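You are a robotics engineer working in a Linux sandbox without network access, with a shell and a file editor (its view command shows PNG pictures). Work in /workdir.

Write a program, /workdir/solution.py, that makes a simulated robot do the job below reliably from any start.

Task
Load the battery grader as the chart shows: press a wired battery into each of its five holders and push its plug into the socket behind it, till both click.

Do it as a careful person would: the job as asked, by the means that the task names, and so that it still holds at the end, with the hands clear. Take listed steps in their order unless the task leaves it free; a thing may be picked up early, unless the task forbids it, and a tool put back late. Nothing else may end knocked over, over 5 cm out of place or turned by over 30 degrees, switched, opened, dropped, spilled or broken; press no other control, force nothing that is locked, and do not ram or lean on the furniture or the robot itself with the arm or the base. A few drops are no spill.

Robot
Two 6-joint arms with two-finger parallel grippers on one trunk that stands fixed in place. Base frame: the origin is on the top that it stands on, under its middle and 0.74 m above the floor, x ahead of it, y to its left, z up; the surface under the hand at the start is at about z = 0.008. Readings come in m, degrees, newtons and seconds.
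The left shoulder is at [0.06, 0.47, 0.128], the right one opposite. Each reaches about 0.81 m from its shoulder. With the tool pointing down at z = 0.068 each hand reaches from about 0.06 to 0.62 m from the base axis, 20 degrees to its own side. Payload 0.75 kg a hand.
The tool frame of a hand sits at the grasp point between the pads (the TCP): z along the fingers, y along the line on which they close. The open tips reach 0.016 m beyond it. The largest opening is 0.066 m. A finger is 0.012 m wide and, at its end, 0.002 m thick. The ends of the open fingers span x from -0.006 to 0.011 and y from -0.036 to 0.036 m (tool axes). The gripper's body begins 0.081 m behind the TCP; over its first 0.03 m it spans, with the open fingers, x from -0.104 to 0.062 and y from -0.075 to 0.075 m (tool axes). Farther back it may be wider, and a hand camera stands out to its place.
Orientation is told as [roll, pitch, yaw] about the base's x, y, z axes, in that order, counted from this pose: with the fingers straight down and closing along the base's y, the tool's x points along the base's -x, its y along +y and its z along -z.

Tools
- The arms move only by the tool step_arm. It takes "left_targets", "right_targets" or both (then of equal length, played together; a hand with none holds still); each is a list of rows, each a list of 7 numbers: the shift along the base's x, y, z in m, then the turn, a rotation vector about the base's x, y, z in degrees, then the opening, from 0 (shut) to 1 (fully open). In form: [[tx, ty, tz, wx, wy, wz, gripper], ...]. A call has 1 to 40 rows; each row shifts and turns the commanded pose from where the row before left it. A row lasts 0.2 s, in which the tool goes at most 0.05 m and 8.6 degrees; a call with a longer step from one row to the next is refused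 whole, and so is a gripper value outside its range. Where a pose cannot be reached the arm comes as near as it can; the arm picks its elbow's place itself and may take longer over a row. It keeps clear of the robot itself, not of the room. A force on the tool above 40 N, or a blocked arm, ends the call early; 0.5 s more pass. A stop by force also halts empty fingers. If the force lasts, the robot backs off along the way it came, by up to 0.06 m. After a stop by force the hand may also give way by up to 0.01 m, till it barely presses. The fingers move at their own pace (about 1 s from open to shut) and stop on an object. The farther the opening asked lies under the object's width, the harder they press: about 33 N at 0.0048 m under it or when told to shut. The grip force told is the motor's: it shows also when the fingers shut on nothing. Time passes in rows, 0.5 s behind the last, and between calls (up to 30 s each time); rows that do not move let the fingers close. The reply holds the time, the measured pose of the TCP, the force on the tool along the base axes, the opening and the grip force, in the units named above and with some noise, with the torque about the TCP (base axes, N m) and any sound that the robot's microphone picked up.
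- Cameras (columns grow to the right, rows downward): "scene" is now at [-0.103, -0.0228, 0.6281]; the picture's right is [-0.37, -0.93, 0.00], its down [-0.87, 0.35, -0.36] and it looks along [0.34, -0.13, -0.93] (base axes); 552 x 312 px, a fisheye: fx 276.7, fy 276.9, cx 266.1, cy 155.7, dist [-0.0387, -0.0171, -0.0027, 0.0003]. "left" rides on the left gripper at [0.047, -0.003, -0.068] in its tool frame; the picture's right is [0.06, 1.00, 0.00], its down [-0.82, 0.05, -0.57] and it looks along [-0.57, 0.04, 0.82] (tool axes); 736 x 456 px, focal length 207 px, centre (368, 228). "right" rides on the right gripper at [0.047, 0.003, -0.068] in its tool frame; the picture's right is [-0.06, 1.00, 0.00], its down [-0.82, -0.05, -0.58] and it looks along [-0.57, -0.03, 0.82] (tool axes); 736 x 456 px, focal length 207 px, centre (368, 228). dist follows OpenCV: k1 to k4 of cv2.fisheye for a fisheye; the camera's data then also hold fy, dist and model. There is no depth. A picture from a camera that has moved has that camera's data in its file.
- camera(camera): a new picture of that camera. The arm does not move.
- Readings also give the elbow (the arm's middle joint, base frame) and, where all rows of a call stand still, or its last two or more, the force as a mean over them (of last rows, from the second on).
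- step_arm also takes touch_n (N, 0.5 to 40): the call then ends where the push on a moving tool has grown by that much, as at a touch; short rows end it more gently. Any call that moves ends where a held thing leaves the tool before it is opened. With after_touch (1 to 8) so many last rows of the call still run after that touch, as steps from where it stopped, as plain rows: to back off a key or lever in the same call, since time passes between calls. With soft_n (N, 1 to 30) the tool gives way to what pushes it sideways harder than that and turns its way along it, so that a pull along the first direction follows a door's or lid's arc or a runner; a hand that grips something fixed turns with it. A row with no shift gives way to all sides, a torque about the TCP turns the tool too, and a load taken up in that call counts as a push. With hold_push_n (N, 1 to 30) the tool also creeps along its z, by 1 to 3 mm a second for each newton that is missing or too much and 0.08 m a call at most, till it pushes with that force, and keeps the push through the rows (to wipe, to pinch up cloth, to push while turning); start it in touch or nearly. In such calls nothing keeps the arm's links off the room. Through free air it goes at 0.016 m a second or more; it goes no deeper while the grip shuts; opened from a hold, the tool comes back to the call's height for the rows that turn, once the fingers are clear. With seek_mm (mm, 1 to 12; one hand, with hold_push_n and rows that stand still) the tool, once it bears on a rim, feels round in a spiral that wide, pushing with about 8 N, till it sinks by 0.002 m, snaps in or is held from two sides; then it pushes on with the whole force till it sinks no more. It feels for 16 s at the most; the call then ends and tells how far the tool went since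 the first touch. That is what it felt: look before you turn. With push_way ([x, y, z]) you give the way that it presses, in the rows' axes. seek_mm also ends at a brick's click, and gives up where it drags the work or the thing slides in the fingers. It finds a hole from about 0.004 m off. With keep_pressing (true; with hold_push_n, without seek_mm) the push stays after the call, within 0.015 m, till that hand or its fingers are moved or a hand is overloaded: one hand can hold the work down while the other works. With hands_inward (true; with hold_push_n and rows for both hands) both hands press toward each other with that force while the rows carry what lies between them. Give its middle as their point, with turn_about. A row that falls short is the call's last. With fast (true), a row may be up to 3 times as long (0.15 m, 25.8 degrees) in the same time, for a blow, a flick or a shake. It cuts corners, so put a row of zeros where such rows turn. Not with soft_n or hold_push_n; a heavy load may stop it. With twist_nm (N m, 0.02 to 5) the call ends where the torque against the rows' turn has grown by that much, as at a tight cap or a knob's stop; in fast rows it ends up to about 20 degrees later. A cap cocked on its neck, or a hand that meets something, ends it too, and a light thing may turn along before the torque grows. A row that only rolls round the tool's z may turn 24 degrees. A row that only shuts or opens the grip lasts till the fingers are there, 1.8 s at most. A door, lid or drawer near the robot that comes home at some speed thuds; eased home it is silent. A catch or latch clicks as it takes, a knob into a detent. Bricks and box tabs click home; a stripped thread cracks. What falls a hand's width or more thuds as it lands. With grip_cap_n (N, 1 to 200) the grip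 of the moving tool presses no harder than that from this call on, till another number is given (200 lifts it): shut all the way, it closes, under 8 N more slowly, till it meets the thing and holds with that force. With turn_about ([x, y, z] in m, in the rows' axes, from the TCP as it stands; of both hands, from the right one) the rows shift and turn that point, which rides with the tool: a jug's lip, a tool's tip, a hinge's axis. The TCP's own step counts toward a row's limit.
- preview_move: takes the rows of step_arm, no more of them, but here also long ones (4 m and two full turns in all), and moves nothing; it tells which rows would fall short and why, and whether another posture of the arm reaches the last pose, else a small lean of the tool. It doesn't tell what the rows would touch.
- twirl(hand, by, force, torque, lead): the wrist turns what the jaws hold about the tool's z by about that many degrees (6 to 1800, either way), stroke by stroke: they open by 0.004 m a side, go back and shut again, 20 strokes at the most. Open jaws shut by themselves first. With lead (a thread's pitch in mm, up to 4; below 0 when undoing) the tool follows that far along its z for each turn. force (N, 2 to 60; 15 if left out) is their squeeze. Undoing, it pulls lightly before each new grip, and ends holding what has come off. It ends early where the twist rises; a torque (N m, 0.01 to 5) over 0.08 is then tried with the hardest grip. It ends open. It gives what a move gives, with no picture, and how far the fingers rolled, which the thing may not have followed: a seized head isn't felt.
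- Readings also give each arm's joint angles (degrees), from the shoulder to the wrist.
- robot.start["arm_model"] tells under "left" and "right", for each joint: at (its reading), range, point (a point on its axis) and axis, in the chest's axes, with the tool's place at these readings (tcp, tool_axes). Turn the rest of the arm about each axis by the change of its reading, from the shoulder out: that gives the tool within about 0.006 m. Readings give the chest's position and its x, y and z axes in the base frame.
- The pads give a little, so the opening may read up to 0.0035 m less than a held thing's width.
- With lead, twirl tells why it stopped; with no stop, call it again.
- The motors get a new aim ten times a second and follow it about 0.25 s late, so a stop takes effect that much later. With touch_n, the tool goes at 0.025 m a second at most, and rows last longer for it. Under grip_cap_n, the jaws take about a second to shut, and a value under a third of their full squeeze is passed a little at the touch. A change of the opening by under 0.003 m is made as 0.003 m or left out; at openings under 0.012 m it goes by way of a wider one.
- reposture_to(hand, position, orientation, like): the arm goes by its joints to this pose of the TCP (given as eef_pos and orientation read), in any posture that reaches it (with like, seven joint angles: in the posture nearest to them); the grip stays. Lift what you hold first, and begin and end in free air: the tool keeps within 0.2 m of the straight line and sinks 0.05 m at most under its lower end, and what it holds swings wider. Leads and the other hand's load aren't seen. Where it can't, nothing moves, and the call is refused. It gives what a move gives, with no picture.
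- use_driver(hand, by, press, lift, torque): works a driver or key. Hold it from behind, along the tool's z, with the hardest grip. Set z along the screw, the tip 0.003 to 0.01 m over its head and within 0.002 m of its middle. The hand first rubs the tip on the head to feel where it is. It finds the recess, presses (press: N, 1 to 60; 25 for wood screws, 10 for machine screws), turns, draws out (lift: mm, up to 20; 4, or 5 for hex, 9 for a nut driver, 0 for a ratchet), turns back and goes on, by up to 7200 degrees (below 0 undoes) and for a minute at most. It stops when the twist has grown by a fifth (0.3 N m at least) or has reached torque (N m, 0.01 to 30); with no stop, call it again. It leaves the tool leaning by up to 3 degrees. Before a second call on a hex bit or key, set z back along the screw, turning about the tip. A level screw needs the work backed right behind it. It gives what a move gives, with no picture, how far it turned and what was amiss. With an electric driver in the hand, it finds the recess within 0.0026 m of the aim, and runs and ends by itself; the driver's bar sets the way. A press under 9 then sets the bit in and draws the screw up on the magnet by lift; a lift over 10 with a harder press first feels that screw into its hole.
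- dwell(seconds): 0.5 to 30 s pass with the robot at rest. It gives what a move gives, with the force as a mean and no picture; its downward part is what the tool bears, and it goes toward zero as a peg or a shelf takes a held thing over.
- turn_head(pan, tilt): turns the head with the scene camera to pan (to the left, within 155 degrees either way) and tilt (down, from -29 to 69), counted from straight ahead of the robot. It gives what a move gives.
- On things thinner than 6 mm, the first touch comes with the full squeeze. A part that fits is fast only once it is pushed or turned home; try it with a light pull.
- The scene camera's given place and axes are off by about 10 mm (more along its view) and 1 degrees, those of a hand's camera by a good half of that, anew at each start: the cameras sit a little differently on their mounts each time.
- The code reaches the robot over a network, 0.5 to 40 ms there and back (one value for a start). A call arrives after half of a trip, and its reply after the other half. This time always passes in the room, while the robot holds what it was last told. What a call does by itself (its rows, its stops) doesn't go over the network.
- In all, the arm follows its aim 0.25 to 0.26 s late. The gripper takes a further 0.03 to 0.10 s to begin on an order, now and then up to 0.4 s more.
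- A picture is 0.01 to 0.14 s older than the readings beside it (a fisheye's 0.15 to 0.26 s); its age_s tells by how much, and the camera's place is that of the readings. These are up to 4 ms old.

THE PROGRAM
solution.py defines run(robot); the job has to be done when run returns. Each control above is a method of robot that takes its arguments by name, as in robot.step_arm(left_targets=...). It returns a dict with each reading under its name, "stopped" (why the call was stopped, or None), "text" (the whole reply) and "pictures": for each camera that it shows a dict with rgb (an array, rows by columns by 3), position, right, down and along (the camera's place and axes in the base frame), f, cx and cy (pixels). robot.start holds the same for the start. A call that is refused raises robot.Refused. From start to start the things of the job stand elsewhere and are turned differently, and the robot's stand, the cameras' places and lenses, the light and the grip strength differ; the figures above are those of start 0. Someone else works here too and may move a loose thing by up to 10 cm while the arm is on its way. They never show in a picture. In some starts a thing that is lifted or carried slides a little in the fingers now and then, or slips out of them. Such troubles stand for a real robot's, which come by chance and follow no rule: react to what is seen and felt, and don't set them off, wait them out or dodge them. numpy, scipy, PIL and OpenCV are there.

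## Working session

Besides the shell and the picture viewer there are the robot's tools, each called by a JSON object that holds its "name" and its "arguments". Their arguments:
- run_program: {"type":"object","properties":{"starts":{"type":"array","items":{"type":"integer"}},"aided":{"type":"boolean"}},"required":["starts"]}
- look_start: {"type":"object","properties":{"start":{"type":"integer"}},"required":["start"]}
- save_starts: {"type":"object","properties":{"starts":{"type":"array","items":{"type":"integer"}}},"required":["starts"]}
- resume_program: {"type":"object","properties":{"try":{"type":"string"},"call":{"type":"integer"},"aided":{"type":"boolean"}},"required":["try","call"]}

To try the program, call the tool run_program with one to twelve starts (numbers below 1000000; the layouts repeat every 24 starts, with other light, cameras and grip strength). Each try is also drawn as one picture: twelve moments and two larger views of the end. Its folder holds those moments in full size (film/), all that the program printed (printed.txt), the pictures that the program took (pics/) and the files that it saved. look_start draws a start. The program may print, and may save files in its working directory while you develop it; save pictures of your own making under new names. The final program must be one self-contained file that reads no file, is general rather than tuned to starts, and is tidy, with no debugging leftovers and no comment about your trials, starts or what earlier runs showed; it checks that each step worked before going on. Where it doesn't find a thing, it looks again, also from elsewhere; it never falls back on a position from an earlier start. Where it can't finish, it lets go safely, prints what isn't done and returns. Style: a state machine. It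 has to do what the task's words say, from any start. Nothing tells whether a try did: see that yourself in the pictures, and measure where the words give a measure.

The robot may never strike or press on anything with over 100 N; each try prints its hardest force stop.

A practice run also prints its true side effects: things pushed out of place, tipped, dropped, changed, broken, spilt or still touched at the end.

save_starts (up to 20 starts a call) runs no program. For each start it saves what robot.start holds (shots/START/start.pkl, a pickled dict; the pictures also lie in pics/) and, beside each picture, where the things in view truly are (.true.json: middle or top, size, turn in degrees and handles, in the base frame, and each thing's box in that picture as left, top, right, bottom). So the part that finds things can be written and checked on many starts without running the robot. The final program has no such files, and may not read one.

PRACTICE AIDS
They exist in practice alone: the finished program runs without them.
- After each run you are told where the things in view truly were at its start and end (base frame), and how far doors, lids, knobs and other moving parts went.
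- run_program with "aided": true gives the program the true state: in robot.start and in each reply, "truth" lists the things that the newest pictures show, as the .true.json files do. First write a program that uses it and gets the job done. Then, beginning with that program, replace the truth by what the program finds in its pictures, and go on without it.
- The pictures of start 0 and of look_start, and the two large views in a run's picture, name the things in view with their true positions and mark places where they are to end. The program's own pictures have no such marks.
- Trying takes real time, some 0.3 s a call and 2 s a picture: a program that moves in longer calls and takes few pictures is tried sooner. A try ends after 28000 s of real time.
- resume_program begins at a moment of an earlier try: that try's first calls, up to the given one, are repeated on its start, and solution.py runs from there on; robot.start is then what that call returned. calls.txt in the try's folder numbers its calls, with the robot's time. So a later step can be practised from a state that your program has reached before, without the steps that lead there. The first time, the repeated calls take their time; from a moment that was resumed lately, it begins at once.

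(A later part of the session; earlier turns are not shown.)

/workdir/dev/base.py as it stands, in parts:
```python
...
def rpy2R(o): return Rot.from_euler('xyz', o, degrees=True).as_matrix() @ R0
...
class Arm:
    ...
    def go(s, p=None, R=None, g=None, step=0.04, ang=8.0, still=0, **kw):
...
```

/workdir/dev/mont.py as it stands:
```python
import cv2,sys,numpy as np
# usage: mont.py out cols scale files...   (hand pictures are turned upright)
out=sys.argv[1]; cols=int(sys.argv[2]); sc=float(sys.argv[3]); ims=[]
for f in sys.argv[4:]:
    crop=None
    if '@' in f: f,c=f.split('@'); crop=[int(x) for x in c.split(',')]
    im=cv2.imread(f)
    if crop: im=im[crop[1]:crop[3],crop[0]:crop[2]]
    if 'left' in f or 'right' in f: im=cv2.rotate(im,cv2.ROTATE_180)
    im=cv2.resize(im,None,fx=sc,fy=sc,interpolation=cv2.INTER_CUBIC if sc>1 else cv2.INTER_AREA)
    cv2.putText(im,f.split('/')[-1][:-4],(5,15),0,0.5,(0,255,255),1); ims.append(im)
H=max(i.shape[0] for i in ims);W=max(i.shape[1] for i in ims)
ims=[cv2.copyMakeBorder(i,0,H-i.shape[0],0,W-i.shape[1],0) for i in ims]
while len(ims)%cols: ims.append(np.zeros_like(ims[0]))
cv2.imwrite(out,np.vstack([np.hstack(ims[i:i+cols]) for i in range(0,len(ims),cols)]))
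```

View /tmp/a.png

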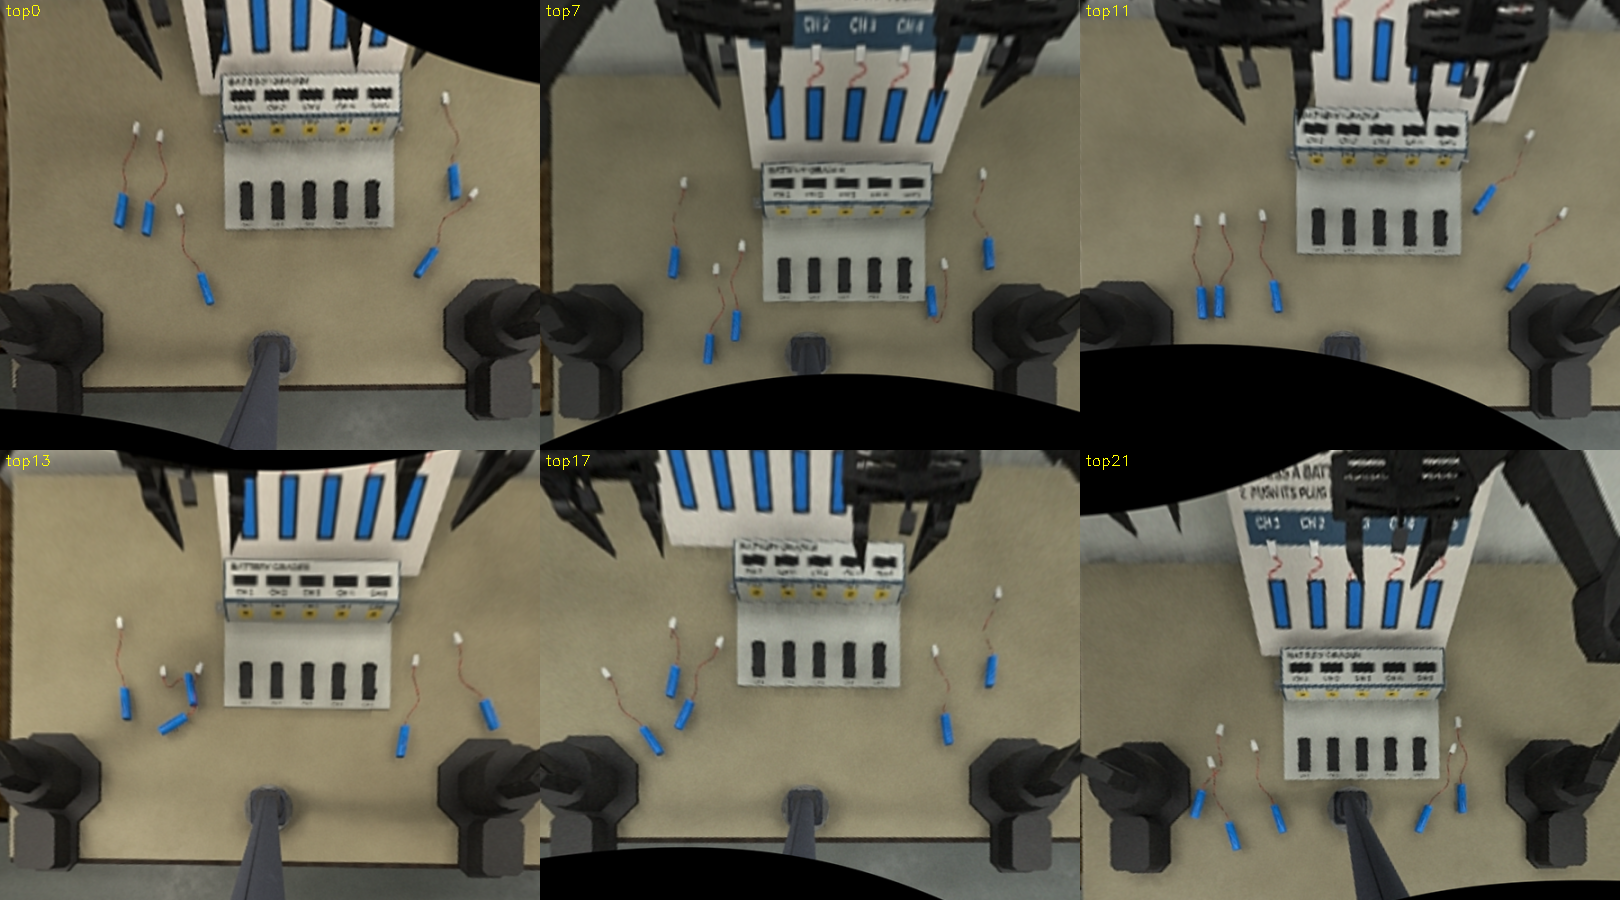

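```bash
cd /workdir; cat > dev/e2.py <<'E'
def run(robot):
    L=Arm(robot,'left'); Rr=Arm(robot,'right')
    log=[]
    def shot(A):
        p=robot.camera(camera=A.side)['pictures'][A.side]
        log.append(({k:v for k,v in A.r.items() if k not in('pictures',)},p,A.side))
    Rr.go([0.20,-0.35,0.25])
    L.go([0.16,0.06,0.15],rpy2R([0,0,0])); shot(L)
    print('still'); 
    for i in range(3): L.go()
    for ax in (0,1,2):
        print('axis',ax)
        for sg in (1,-1):
            for i in range(7):
                d=np.zeros(3); d[ax]=0.001*sg; L.go(L.p+d)
            shot(L)
    for p,o in [([0.16,-0.01,0.10],[0,0,0]),([0.19,-0.01,0.06],[0,0,0]),([0.19,-0.01,0.06],[0,20,0]),([0.19,-0.01,0.06],[0,-30,0]),([0.19,0.03,0.06],[0,0,-60]),([0.19,0.07,0.045],[-25,0,-90]),
                ([0.19,0.06,0.08],[0,0,0]),([0.30,0.06,0.05],[0,-30,0]),([0.335,0.06,0.04],[0,-30,0]),([0.335,0.0,0.04],[0,-30,0]),([0.33,0.0,0.04],[0,-10,0]),([0.30,0.03,0.06],[0,-20,-30]),([0.25,-0.05,0.12],[0,-30,0])]:
        L.go(p,rpy2R(o)); shot(L)
    L.go([0.335,0.0,0.04],rpy2R([0,-30,0]),g=0.18,still=4); shot(L)
    L.go(g=0.0,still=4); shot(L)
    L.go([0.25,0.0,0.15],g=0.5); shot(L)
    L.go([0.2,0.3,0.2],rpy2R([0,0,0]),g=1)
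    for p,o in [([0.16,-0.14,0.15],[0,0,0]),([0.19,-0.14,0.06],[0,0,0]),([0.19,-0.2,0.06],[0,0,60]),([0.3,-0.2,0.06],[0,-30,0]),([0.335,-0.14,0.04],[0,-30,0]),([0.2,-0.1,0.12],[0,-20,0])]:
        Rr.go(p,rpy2R(o)); shot(Rr)
    pickle.dump((robot.start,log),open('log.pkl','wb'))
E
cat dev/base.py dev/e2.py > solution.py
```

```text
(no output)
```

{"name": "run_program", "arguments": {"starts": [7]}}

```text
start 7: the program ran to its end; ended at 74 s after 99 calls; force stops 3, the hardest at 44 N; side effects: none; picture: runs/005_start7/film.png
truly, at the start (base frame, m): red battery lead middle [0.309, 0.29, 0.003]; wired battery middle [0.209, 0.295, 0.009], turned -97.0 degrees; white lead plug middle [0.387, 0.273, 0.004], turned -97.0 degrees; wired battery middle [0.019, 0.219, 0.009], turned -95.0 degrees; red battery lead middle [0.17, 0.16, 0.003]; wired battery middle [0.069, 0.159, 0.009], turned -94.0 degrees; white lead plug middle [0.248, 0.146, 0.004], turned -94.0 degrees; red battery lead middle [0.128, -0.301, 0.003]; wired battery middle [0.123, -0.273, 0.009], turned 95.0 degrees; white lead plug middle [0.208, -0.302, 0.004], turned -79.0 degrees; red battery lead middle [0.327, -0.385, 0.003]; wired battery middle [0.228, -0.4, 0.009], turned -86.0 degrees; white lead plug middle [0.407, -0.389, 0.004], turned -86.0 degrees; loading chart middle [0.506, -0.09, 0.133], turned -91.0 degrees
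truly, at the end (base frame, m): red battery lead middle [0.309, 0.29, 0.003]; wired battery middle [0.209, 0.295, 0.009], turned -97.0 degrees; white lead plug middle [0.387, 0.273, 0.004], turned -97.0 degrees; wired battery middle [0.019, 0.219, 0.009], turned -95.0 degrees; white lead plug middle [0.197, 0.203, 0.004], turned -95.0 degrees; red battery lead middle [0.17, 0.16, 0.003]; wired battery middle [0.069, 0.159, 0.009], turned -94.0 degrees; white lead plug middle [0.248, 0.146, 0.004], turned -94.0 degrees; red battery lead middle [0.128, -0.301, 0.003]; wired battery middle [0.123, -0.273, 0.009], turned 95.0 degrees; white lead plug middle [0.208, -0.302, 0.004], turned -79.0 degrees; red battery lead middle [0.327, -0.385, 0.003]; wired battery middle [0.228, -0.4, 0.009], turned -86.0 degrees; white lead plug middle [0.407, -0.389, 0.004], turned -86.0 degrees; loading chart middle [0.506, -0.09, 0.133], turned -91.0 degrees
.0482 0.0486] [-0.1, -29.3, -4.6] F [ 1.  -1.1  0.3] w 0.0659 stop stopped in row 1 (left hand): the force on the tool passed its limit at 42 N (the readings are from after the stop); the commanded pose is now the measured one t 51.5 []
left cmd [0.335 0.    0.04 ] [  0. -30.   0.] read [0.2876 0.048  0.0483] [3.4, -28.3, -4.9] F [0.9 0.3 0.2] w 0.0659 stop stopped in row 2 (left hand): the force on the tool passed its limit at 44 N (the readings are from after the stop); the commanded pose is now the measured one t 52.5 []
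left cmd [0.33 0.   0.04] [  0. -10.   0.] read [0.2819 0.0496 0.0503] [1.5, -8.6, -4.0] F [-0.7  3.6  0. ] w 0.0659 stop None t 53.7 []
left cmd [0.3  0.03 0.06] [  0. -20. -30.] read [0.2547 0.0773 0.0662] [1.8, -17.3, -33.4] F [ 1.  -2.6 -0.3] w 0.0659 stop None t 55.0 []
left cmd [ 0.25 -0.05  0.12] [  0. -30.   0.] read [ 0.2024 -0.0008  0.1285] [3.1, -28.1, -5.1] F [0.2 3.2 0.8] w 0.0659 stop None t 56.4 []
left cmd [0.335 0.    0.04 ] [  0. -30.   0.] read [0.2845 0.0435 0.055 ] [2.2, -28.4, -4.5] F [-1.6 -1.1  2.2] w 0.012 stop None t 58.6 []
left cmd [0.335 0.    0.04 ] [  0. -30.   0.] read [0.285  0.0438 0.0549] [2.3, -28.4, -4.6] F [-1.  -0.8  0.8] w 0.0 stop None t 60.4 []
left cmd [0.25 0.   0.15] [  0. -30.   0.] read [0.2048 0.0474 0.1505] [4.7, -28.4, -5.8] F [-0.3 -0.5 -1.3] w 0.033 stop None t 61.7 []
left cmd [0.2 0.3 0.2] [0. 0. 0.] read [0.1566 0.3425 0.2161] [-0.1, 1.1, -3.7] F [ 0.8 -1.   1. ] w 0.0659 stop None t 63.9 []
right cmd [ 0.16 -0.14  0.15] [0. 0. 0.] read [ 0.1614 -0.1453  0.1524] [-0.5, -0.4, 0.0] F [-0.7 -2.2 -0.5] w 0.0659 stop None t 65.7 []
right cmd [ 0.19 -0.14  0.06] [0. 0. 0.] read [ 0.188  -0.1396  0.0686] [0.5, -0.8, 0.0] F [0.4 0.2 0.8] w 0.0659 stop None t 66.8 []
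right cmd [ 0.19 -0.2   0.06] [ 0.  0. 60.] read [ 0.1899 -0.2013  0.0635] [0.6, -0.1, 59.9] F [-0.1  1.8 -0.3] w 0.0659 stop None t 69.1 []
right cmd [ 0.3  -0.2   0.06] [  0. -30.   0.] read [ 0.2915 -0.2046  0.0619] [-0.5, -29.7, 1.2] F [-10.   -7.4   5.7] w 0.0651 stop None t 71.5 []
right cmd [ 0.335 -0.14   0.04 ] [  0. -30.   0.] read [ 0.2916 -0.195   0.0582] [-0.9, -29.4, 1.5] F [ 0.8  1.5 -0.5] w 0.0659 stop stopped in row 2 (right hand): the force on the tool passed its limit at 43 N (the readings are from after the stop); the commanded pose is now the measured one t 72.4 []
right cmd [ 0.2  -0.1   0.12] [  0. -20.   0.] read [ 0.1597 -0.16    0.1336] [-1.9, -19.9, 1.9] F [ 0.4 -1.  -1.4] w 0.0659 stop None t 74.0 []
```

```bash
cd /workdir/runs/005_start7; cut -c1-150 printed.txt | head -62 | sed 's/stop None//; s/left cmd//'; ls pics/*.png | tr '\n' ' '; cd pics;  python3 /workdir/dev/mont.py /tmp/a.png 3 0.75 $(ls *_left.png | tail -n +10 | head -12)
```

```text
right cmd [ 0.2  -0.35  0.25] [-0.9  1.1  0.2] read [ 0.2019 -0.3498  0.2565] [-0.5, 0.4, 0.1] F [1.  0.2 1. ] w 0.0659  t 1.6 []
 [0.16 0.06 0.15] [0. 0. 0.] read [0.1602 0.0601 0.1486] [0.4, -0.3, -0.3] F [ 1.9 -2.7  0.3] w 0.0659  t 3.3 []
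still
 [0.16 0.06 0.15] [0. 0. 0.] read [0.1604 0.0602 0.1482] [0.4, -0.4, -0.3] F [ 0.9 -3.3  1. ] w 0.0659  t 4.1 []
 [0.16 0.06 0.15] [0. 0. 0.] read [0.1604 0.0602 0.1482] [0.4, -0.4, -0.3] F [ 1.6 -3.3  0.7] w 0.0659  t 4.8 []
 [0.16 0.06 0.15] [0. 0. 0.] read [0.1604 0.0602 0.1482] [0.4, -0.4, -0.3] F [ 0.6 -3.4 -0.1] w 0.0659  t 5.5 []
axis 0
 [0.161 0.06  0.15 ] [0. 0. 0.] read [0.1603 0.0605 0.1481] [0.4, -0.4, -0.3] F [ 0.8 -4.2  0.3] w 0.0659  t 6.3 []
 [0.162 0.06  0.15 ] [0. 0. 0.] read [0.1603 0.0605 0.1481] [0.4, -0.4, -0.3] F [-0.4 -2.7 -0.7] w 0.0659  t 7.0 []
 [0.163 0.06  0.15 ] [0. 0. 0.] read [0.1603 0.0605 0.1481] [0.4, -0.4, -0.3] F [ 1.  -1.9  0. ] w 0.0659  t 7.8 []
 [0.164 0.06  0.15 ] [0. 0. 0.] read [0.1604 0.0606 0.1481] [0.4, -0.4, -0.3] F [ 0.9 -1.7 -0.2] w 0.0659  t 8.5 []
 [0.165 0.06  0.15 ] [0. 0. 0.] read [0.1616 0.0609 0.148 ] [0.4, -0.4, -0.2] F [ 0.4 -2.  -0.3] w 0.0659  t 9.2 []
 [0.166 0.06  0.15 ] [0. 0. 0.] read [0.1627 0.0613 0.1481] [0.5, -0.4, -0.2] F [-0.5 -1.1 -0.5] w 0.0659  t 10.0 []
 [0.167 0.06  0.15 ] [0. 0. 0.] read [0.164  0.0616 0.148 ] [0.5, -0.4, -0.2] F [ 1.2 -1.8  0.2] w 0.0659  t 10.7 []
 [0.166 0.06  0.15 ] [0. 0. 0.] read [0.164  0.0616 0.148 ] [0.5, -0.4, -0.2] F [ 0.6 -1.1 -0.5] w 0.0659  t 11.5 []
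 [0.165 0.06  0.15 ] [0. 0. 0.] read [0.164  0.0616 0.148 ] [0.5, -0.4, -0.2] F [ 0.7 -0.7 -0.5] w 0.0659  t 12.2 []
 [0.164 0.06  0.15 ] [0. 0. 0.] read [0.164  0.0615 0.148 ] [0.5, -0.4, -0.2] F [ 1.  -2.  -0.4] w 0.0659  t 12.9 []
 [0.163 0.06  0.15 ] [0. 0. 0.] read [0.164  0.0613 0.1479] [0.4, -0.4, -0.2] F [ 1.2 -3.8  0.5] w 0.0659  t 13.7 []
 [0.162 0.06  0.15 ] [0. 0. 0.] read [0.1637 0.0612 0.1479] [0.4, -0.4, -0.1] F [ 1.3 -2.6  0.9] w 0.0659  t 14.4 []
 [0.161 0.06  0.15 ] [0. 0. 0.] read [0.1622 0.0607 0.148 ] [0.4, -0.4, -0.1] F [ 1.3 -3.   0.2] w 0.0659  t 15.2 []
 [0.16 0.06 0.15] [0. 0. 0.] read [0.1622 0.0607 0.148 ] [0.4, -0.4, -0.1] F [ 0.8 -3.3 -0.2] w 0.0659  t 15.9 []
axis 1
 [0.16  0.061 0.15 ] [0. 0. 0.] read [0.1617 0.0616 0.1476] [0.4, -0.4, -0.1] F [ 0.9 -2.5  0.1] w 0.0659  t 16.7 []
 [0.16  0.062 0.15 ] [0. 0. 0.] read [0.1615 0.0633 0.1472] [0.5, -0.4, -0.1] F [ 1.3 -4.   0.6] w 0.0659  t 17.4 []
 [0.16  0.063 0.15 ] [0. 0. 0.] read [0.1613 0.0638 0.1477] [0.4, -0.4, -0.1] F [ 1.  -3.2 -0.2] w 0.0659  t 18.1 []
 [0.16  0.064 0.15 ] [0. 0. 0.] read [0.1611 0.0642 0.1475] [0.5, -0.4, -0.1] F [ 1.9 -3.1  0.7] w 0.0659  t 18.9 []
 [0.16  0.065 0.15 ] [0. 0. 0.] read [0.1605 0.0658 0.148 ] [0.4, -0.4, -0.1] F [ 1.2 -3.2  0.2] w 0.0659  t 19.6 []
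 [0.16  0.066 0.15 ] [0. 0. 0.] read [0.1605 0.0658 0.148 ] [0.4, -0.4, -0.1] F [ 1.1 -3.4 -0.4] w 0.0659  t 20.4 []
 [0.16  0.067 0.15 ] [0. 0. 0.] read [0.1601 0.0669 0.1489] [0.4, -0.4, -0.1] F [ 0.4 -3.7  0. ] w 0.0659  t 21.1 []
 [0.16  0.066 0.15 ] [0. 0. 0.] read [0.1601 0.0668 0.1488] [0.3, -0.4, -0.1] F [ 1.3 -2.4  0.4] w 0.0659  t 21.9 []
 [0.16  0.065 0.15 ] [0. 0. 0.] read [0.1602 0.0668 0.1488] [0.3, -0.4, -0.1] F [ 0.9 -1.  -0.2] w 0.0659  t 22.6 []
 [0.16  0.064 0.15 ] [0. 0. 0.] read [0.1602 0.0668 0.1488] [0.3, -0.4, -0.1] F [ 0.2 -0.1 -0.6] w 0.0659  t 23.4 []
 [0.16  0.063 0.15 ] [0. 0. 0.] read [0.1602 0.067  0.1488] [0.4, -0.4, -0.1] F [-0.1  2.2 -0.9] w 0.0659  t 24.1 []
 [0.16  0.062 0.15 ] [0. 0. 0.] read [0.1603 0.0665 0.1497] [0.3, -0.4, -0.1] F [-0.6  2.4 -1.3] w 0.0659  t 24.8 []
 [0.16  0.061 0.15 ] [0. 0. 0.] read [0.1604 0.066  0.1503] [0.2, -0.5, -0.1] F [-0.5  2.7 -0.6] w 0.0659  t 25.6 []
 [0.16 0.06 0.15] [0. 0. 0.] read [0.1604 0.0652 0.1514] [0.1, -0.5, -0.1] F [-0.2  2.5 -1.2] w 0.0659  t 26.3 []
axis 2
 [0.16  0.06  0.151] [0. 0. 0.] read [0.1604 0.0652 0.1517] [0.1, -0.5, -0.1] F [-0.5  2.3 -1.5] w 0.0659  t 27.1 []
 [0.16  0.06  0.152] [0. 0. 0.] read [0.1603 0.0655 0.1519] [0.2, -0.5, -0.1] F [-0.1  2.9 -0.1] w 0.0659  t 27.8 []
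 [0.16  0.06  0.153] [0. 0. 0.] read [0.1603 0.0649 0.154 ] [0.0, -0.5, -0.1] F [-0.5  3.7 -1. ] w 0.0659  t 28.6 []
 [0.16  0.06  0.154] [0. 0. 0.] read [0.1602 0.0646 0.1551] [0.1, -0.5, -0.1] F [-0.6  2.2 -1.6] w 0.0659  t 29.3 []
 [0.16  0.06  0.155] [0. 0. 0.] read [0.16   0.0649 0.1559] [0.2, -0.5, -0.1] F [-0.5  2.4 -1.8] w 0.0659  t 30.0 []
 [0.16  0.06  0.156] [0. 0. 0.] read [0.16   0.0649 0.1559] [0.2, -0.5, -0.1] F [-0.4  2.9 -0.5] w 0.0659  t 30.8 []
 [0.16  0.06  0.157] [0. 0. 0.] read [0.16   0.0646 0.1579] [0.2, -0.5, -0.1] F [-1.4  2.2 -1.1] w 0.0659  t 31.5 []
 [0.16  0.06  0.156] [0. 0. 0.] read [0.16   0.0647 0.1579] [0.2, -0.5, -0.1] F [ 0.2  1.7 -0.3] w 0.0659  t 32.3 []
 [0.16  0.06  0.155] [0. 0. 0.] read [0.1603 0.0638 0.1579] [0.0, -0.5, -0.1] F [-0.2  3.1 -0.3] w 0.0659  t 33.0 []
 [0.16  0.06  0.154] [0. 0. 0.] read [0.1604 0.0632 0.158 ] [-0.2, -0.6, -0.1] F [-0.8  2.   0.1] w 0.0659  t 33.8 []
 [0.16  0.06  0.153] [0. 0. 0.] read [0.1607 0.0625 0.1579] [-0.4, -0.6, -0.1] F [-0.9  0.7  1.2] w 0.0659  t 34.5 []
 [0.16  0.06  0.152] [0. 0. 0.] read [0.1607 0.0625 0.1579] [-0.4, -0.6, -0.1] F [-0.4  0.4  0. ] w 0.0659  t 35.2 []
 [0.16  0.06  0.151] [0. 0. 0.] read [0.1609 0.0614 0.1577] [-0.7, -0.7, -0.1] F [0.  0.3 0.4] w 0.0659  t 36.0 []
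 [0.16 0.06 0.15] [0. 0. 0.] read [0.1609 0.0611 0.1575] [-0.8, -0.7, -0.1] F [0.4 0.  0.8] w 0.0659  t 36.7 []
 [ 0.16 -0.01  0.1 ] [0. 0. 0.] read [ 0.1618 -0.0039  0.1014] [0.1, -0.5, -0.2] F [-1.3  2.9 -1.3] w 0.0659  t 37.9 []
 [ 0.19 -0.01  0.06] [0. 0. 0.] read [ 0.1882 -0.0074  0.0663] [-0.5, -0.7, 0.1] F [ 0.1 -0.1  0.9] w 0.0659  t 38.9 []
 [ 0.19 -0.01  0.06] [ 0. 20.  0.] read [ 0.1883 -0.0051  0.0616] [0.4, 19.0, 0.6] F [-1.3  3.3 -0.1] w 0.0659  t 40.0 []
 [ 0.19 -0.01  0.06] [  0. -30.   0.] read [ 0.1889 -0.0068  0.0553] [0.7, -30.0, -0.7] F [ 0.1 -2.5  0.4] w 0.0659  t 42.0 []
 [0.19 0.03 0.06] [  0.   0. -60.] read [0.1874 0.0346 0.062 ] [-0.7, 0.2, -59.7] F [-1.1  3.2 -0.2] w 0.0659  t 44.4 []
 [0.19  0.07  0.045] [-25.   0. -90.] read [0.186  0.0732 0.0483] [-26.2, 0.5, -89.3] F [-2.3  3.1  0.3] w 0.0659  t 46.0 []
 [0.19 0.06 0.08] [0. 0. 0.] read [0.1889 0.0664 0.0773] [0.4, -0.2, 0.0] F [-0.3  1.8 -1.1] w 0.0659  t 48.9 []
 [0.3  0.06 0.05] [  0. -30.   0.] read [0.2858 0.0584 0.0561] [-0.3, -29.2, -1.4] F [-7.1  5.6  5.9] w 0.0651  t 50.3 []
 [0.335 0.06  0.04 ] [  0. -30.   0.] read [0.2872 0.0482 0.0486] [-0.1, -29.3, -4.6] F [ 1.  -1.1  0.3] w 0.0659 stop stopped in row 1 (left 
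 [0.335 0.    0.04 ] [  0. -30.   0.] read [0.2876 0.048  0.0483] [3.4, -28.3, -4.9] F [0.9 0.3 0.2] w 0.0659 stop stopped in row 2 (left hand
 [0.33 0.   0.04] [  0. -10.   0.] read [0.2819 0.0496 0.0503] [1.5, -8.6, -4.0] F [-0.7  3.6  0. ] w 0.0659  t 53.7 []
pics/000_left.png pics/000_right.png pics/000_scene.png pics/003_left.png pics/016_left.png pics/025_left.png pics/034_left.png pics/043_left.png pics/052_left.png pics/061_left.png pics/063_left.png pics/065_left.png pics/067_left.png pics/070_left.png pics/072_left.png pics/074_left.png pics/077_left.png pics/079_left.png pics/081_left.png pics/083_left.png pics/085_left.png pics/088_left.png pics/090_left.png pics/092_left.png pics/095_left.png pics/097_left.png pics/101_right.png pics/103_right.png pics/105_right.png pics/108_right.png pics/110_right.png pics/112_right.png 
```

View /tmp/a.png

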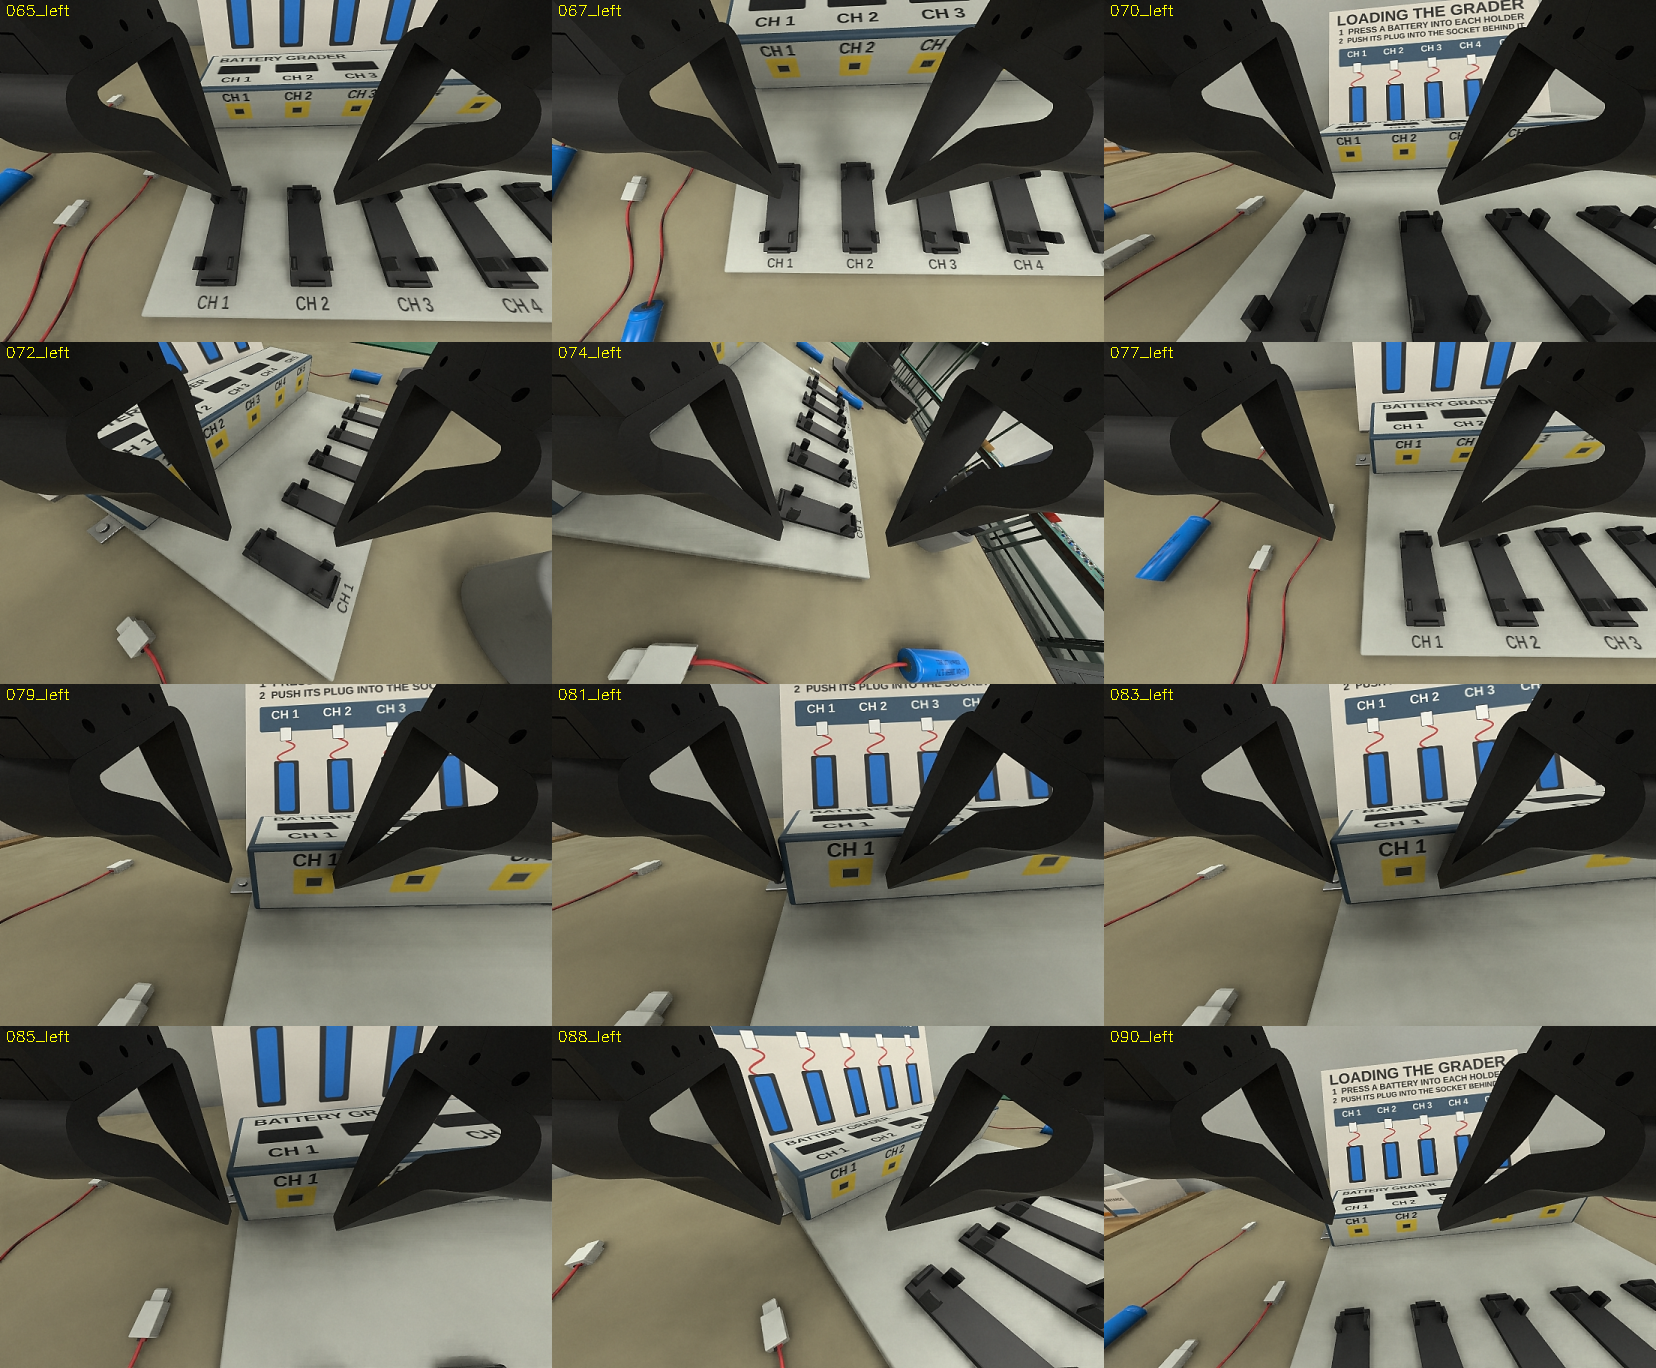

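```bash
cd /workdir/runs/005_start7/pics; cat 065_left.json; python3 /workdir/dev/mont.py /tmp/a.png 3 3.2 081_left.png@260,150,420,290 072_left.png@270,80,430,220 074_left.png@310,160,470,300 067_left.png@250,100,410,240 074_left.png@460,0,620,140 088_left.png@370,0,530,140 070_left.png@240,0,400,140 ../../004_start0/pics/014_left.png@300,140,460,280  ../../004_start0/pics/010_left.png@270,0,430,140
```

```text
{"position": [0.1395, -0.0101, 0.1332], "right": [-0.0633, 0.998, -0.0078], "down": [0.8095, 0.0559, 0.5844], "along": [0.5837, 0.0307, -0.8114], "f": 207.4, "cx": 368.0, "cy": 228.0, "age_s": 0.104}
```

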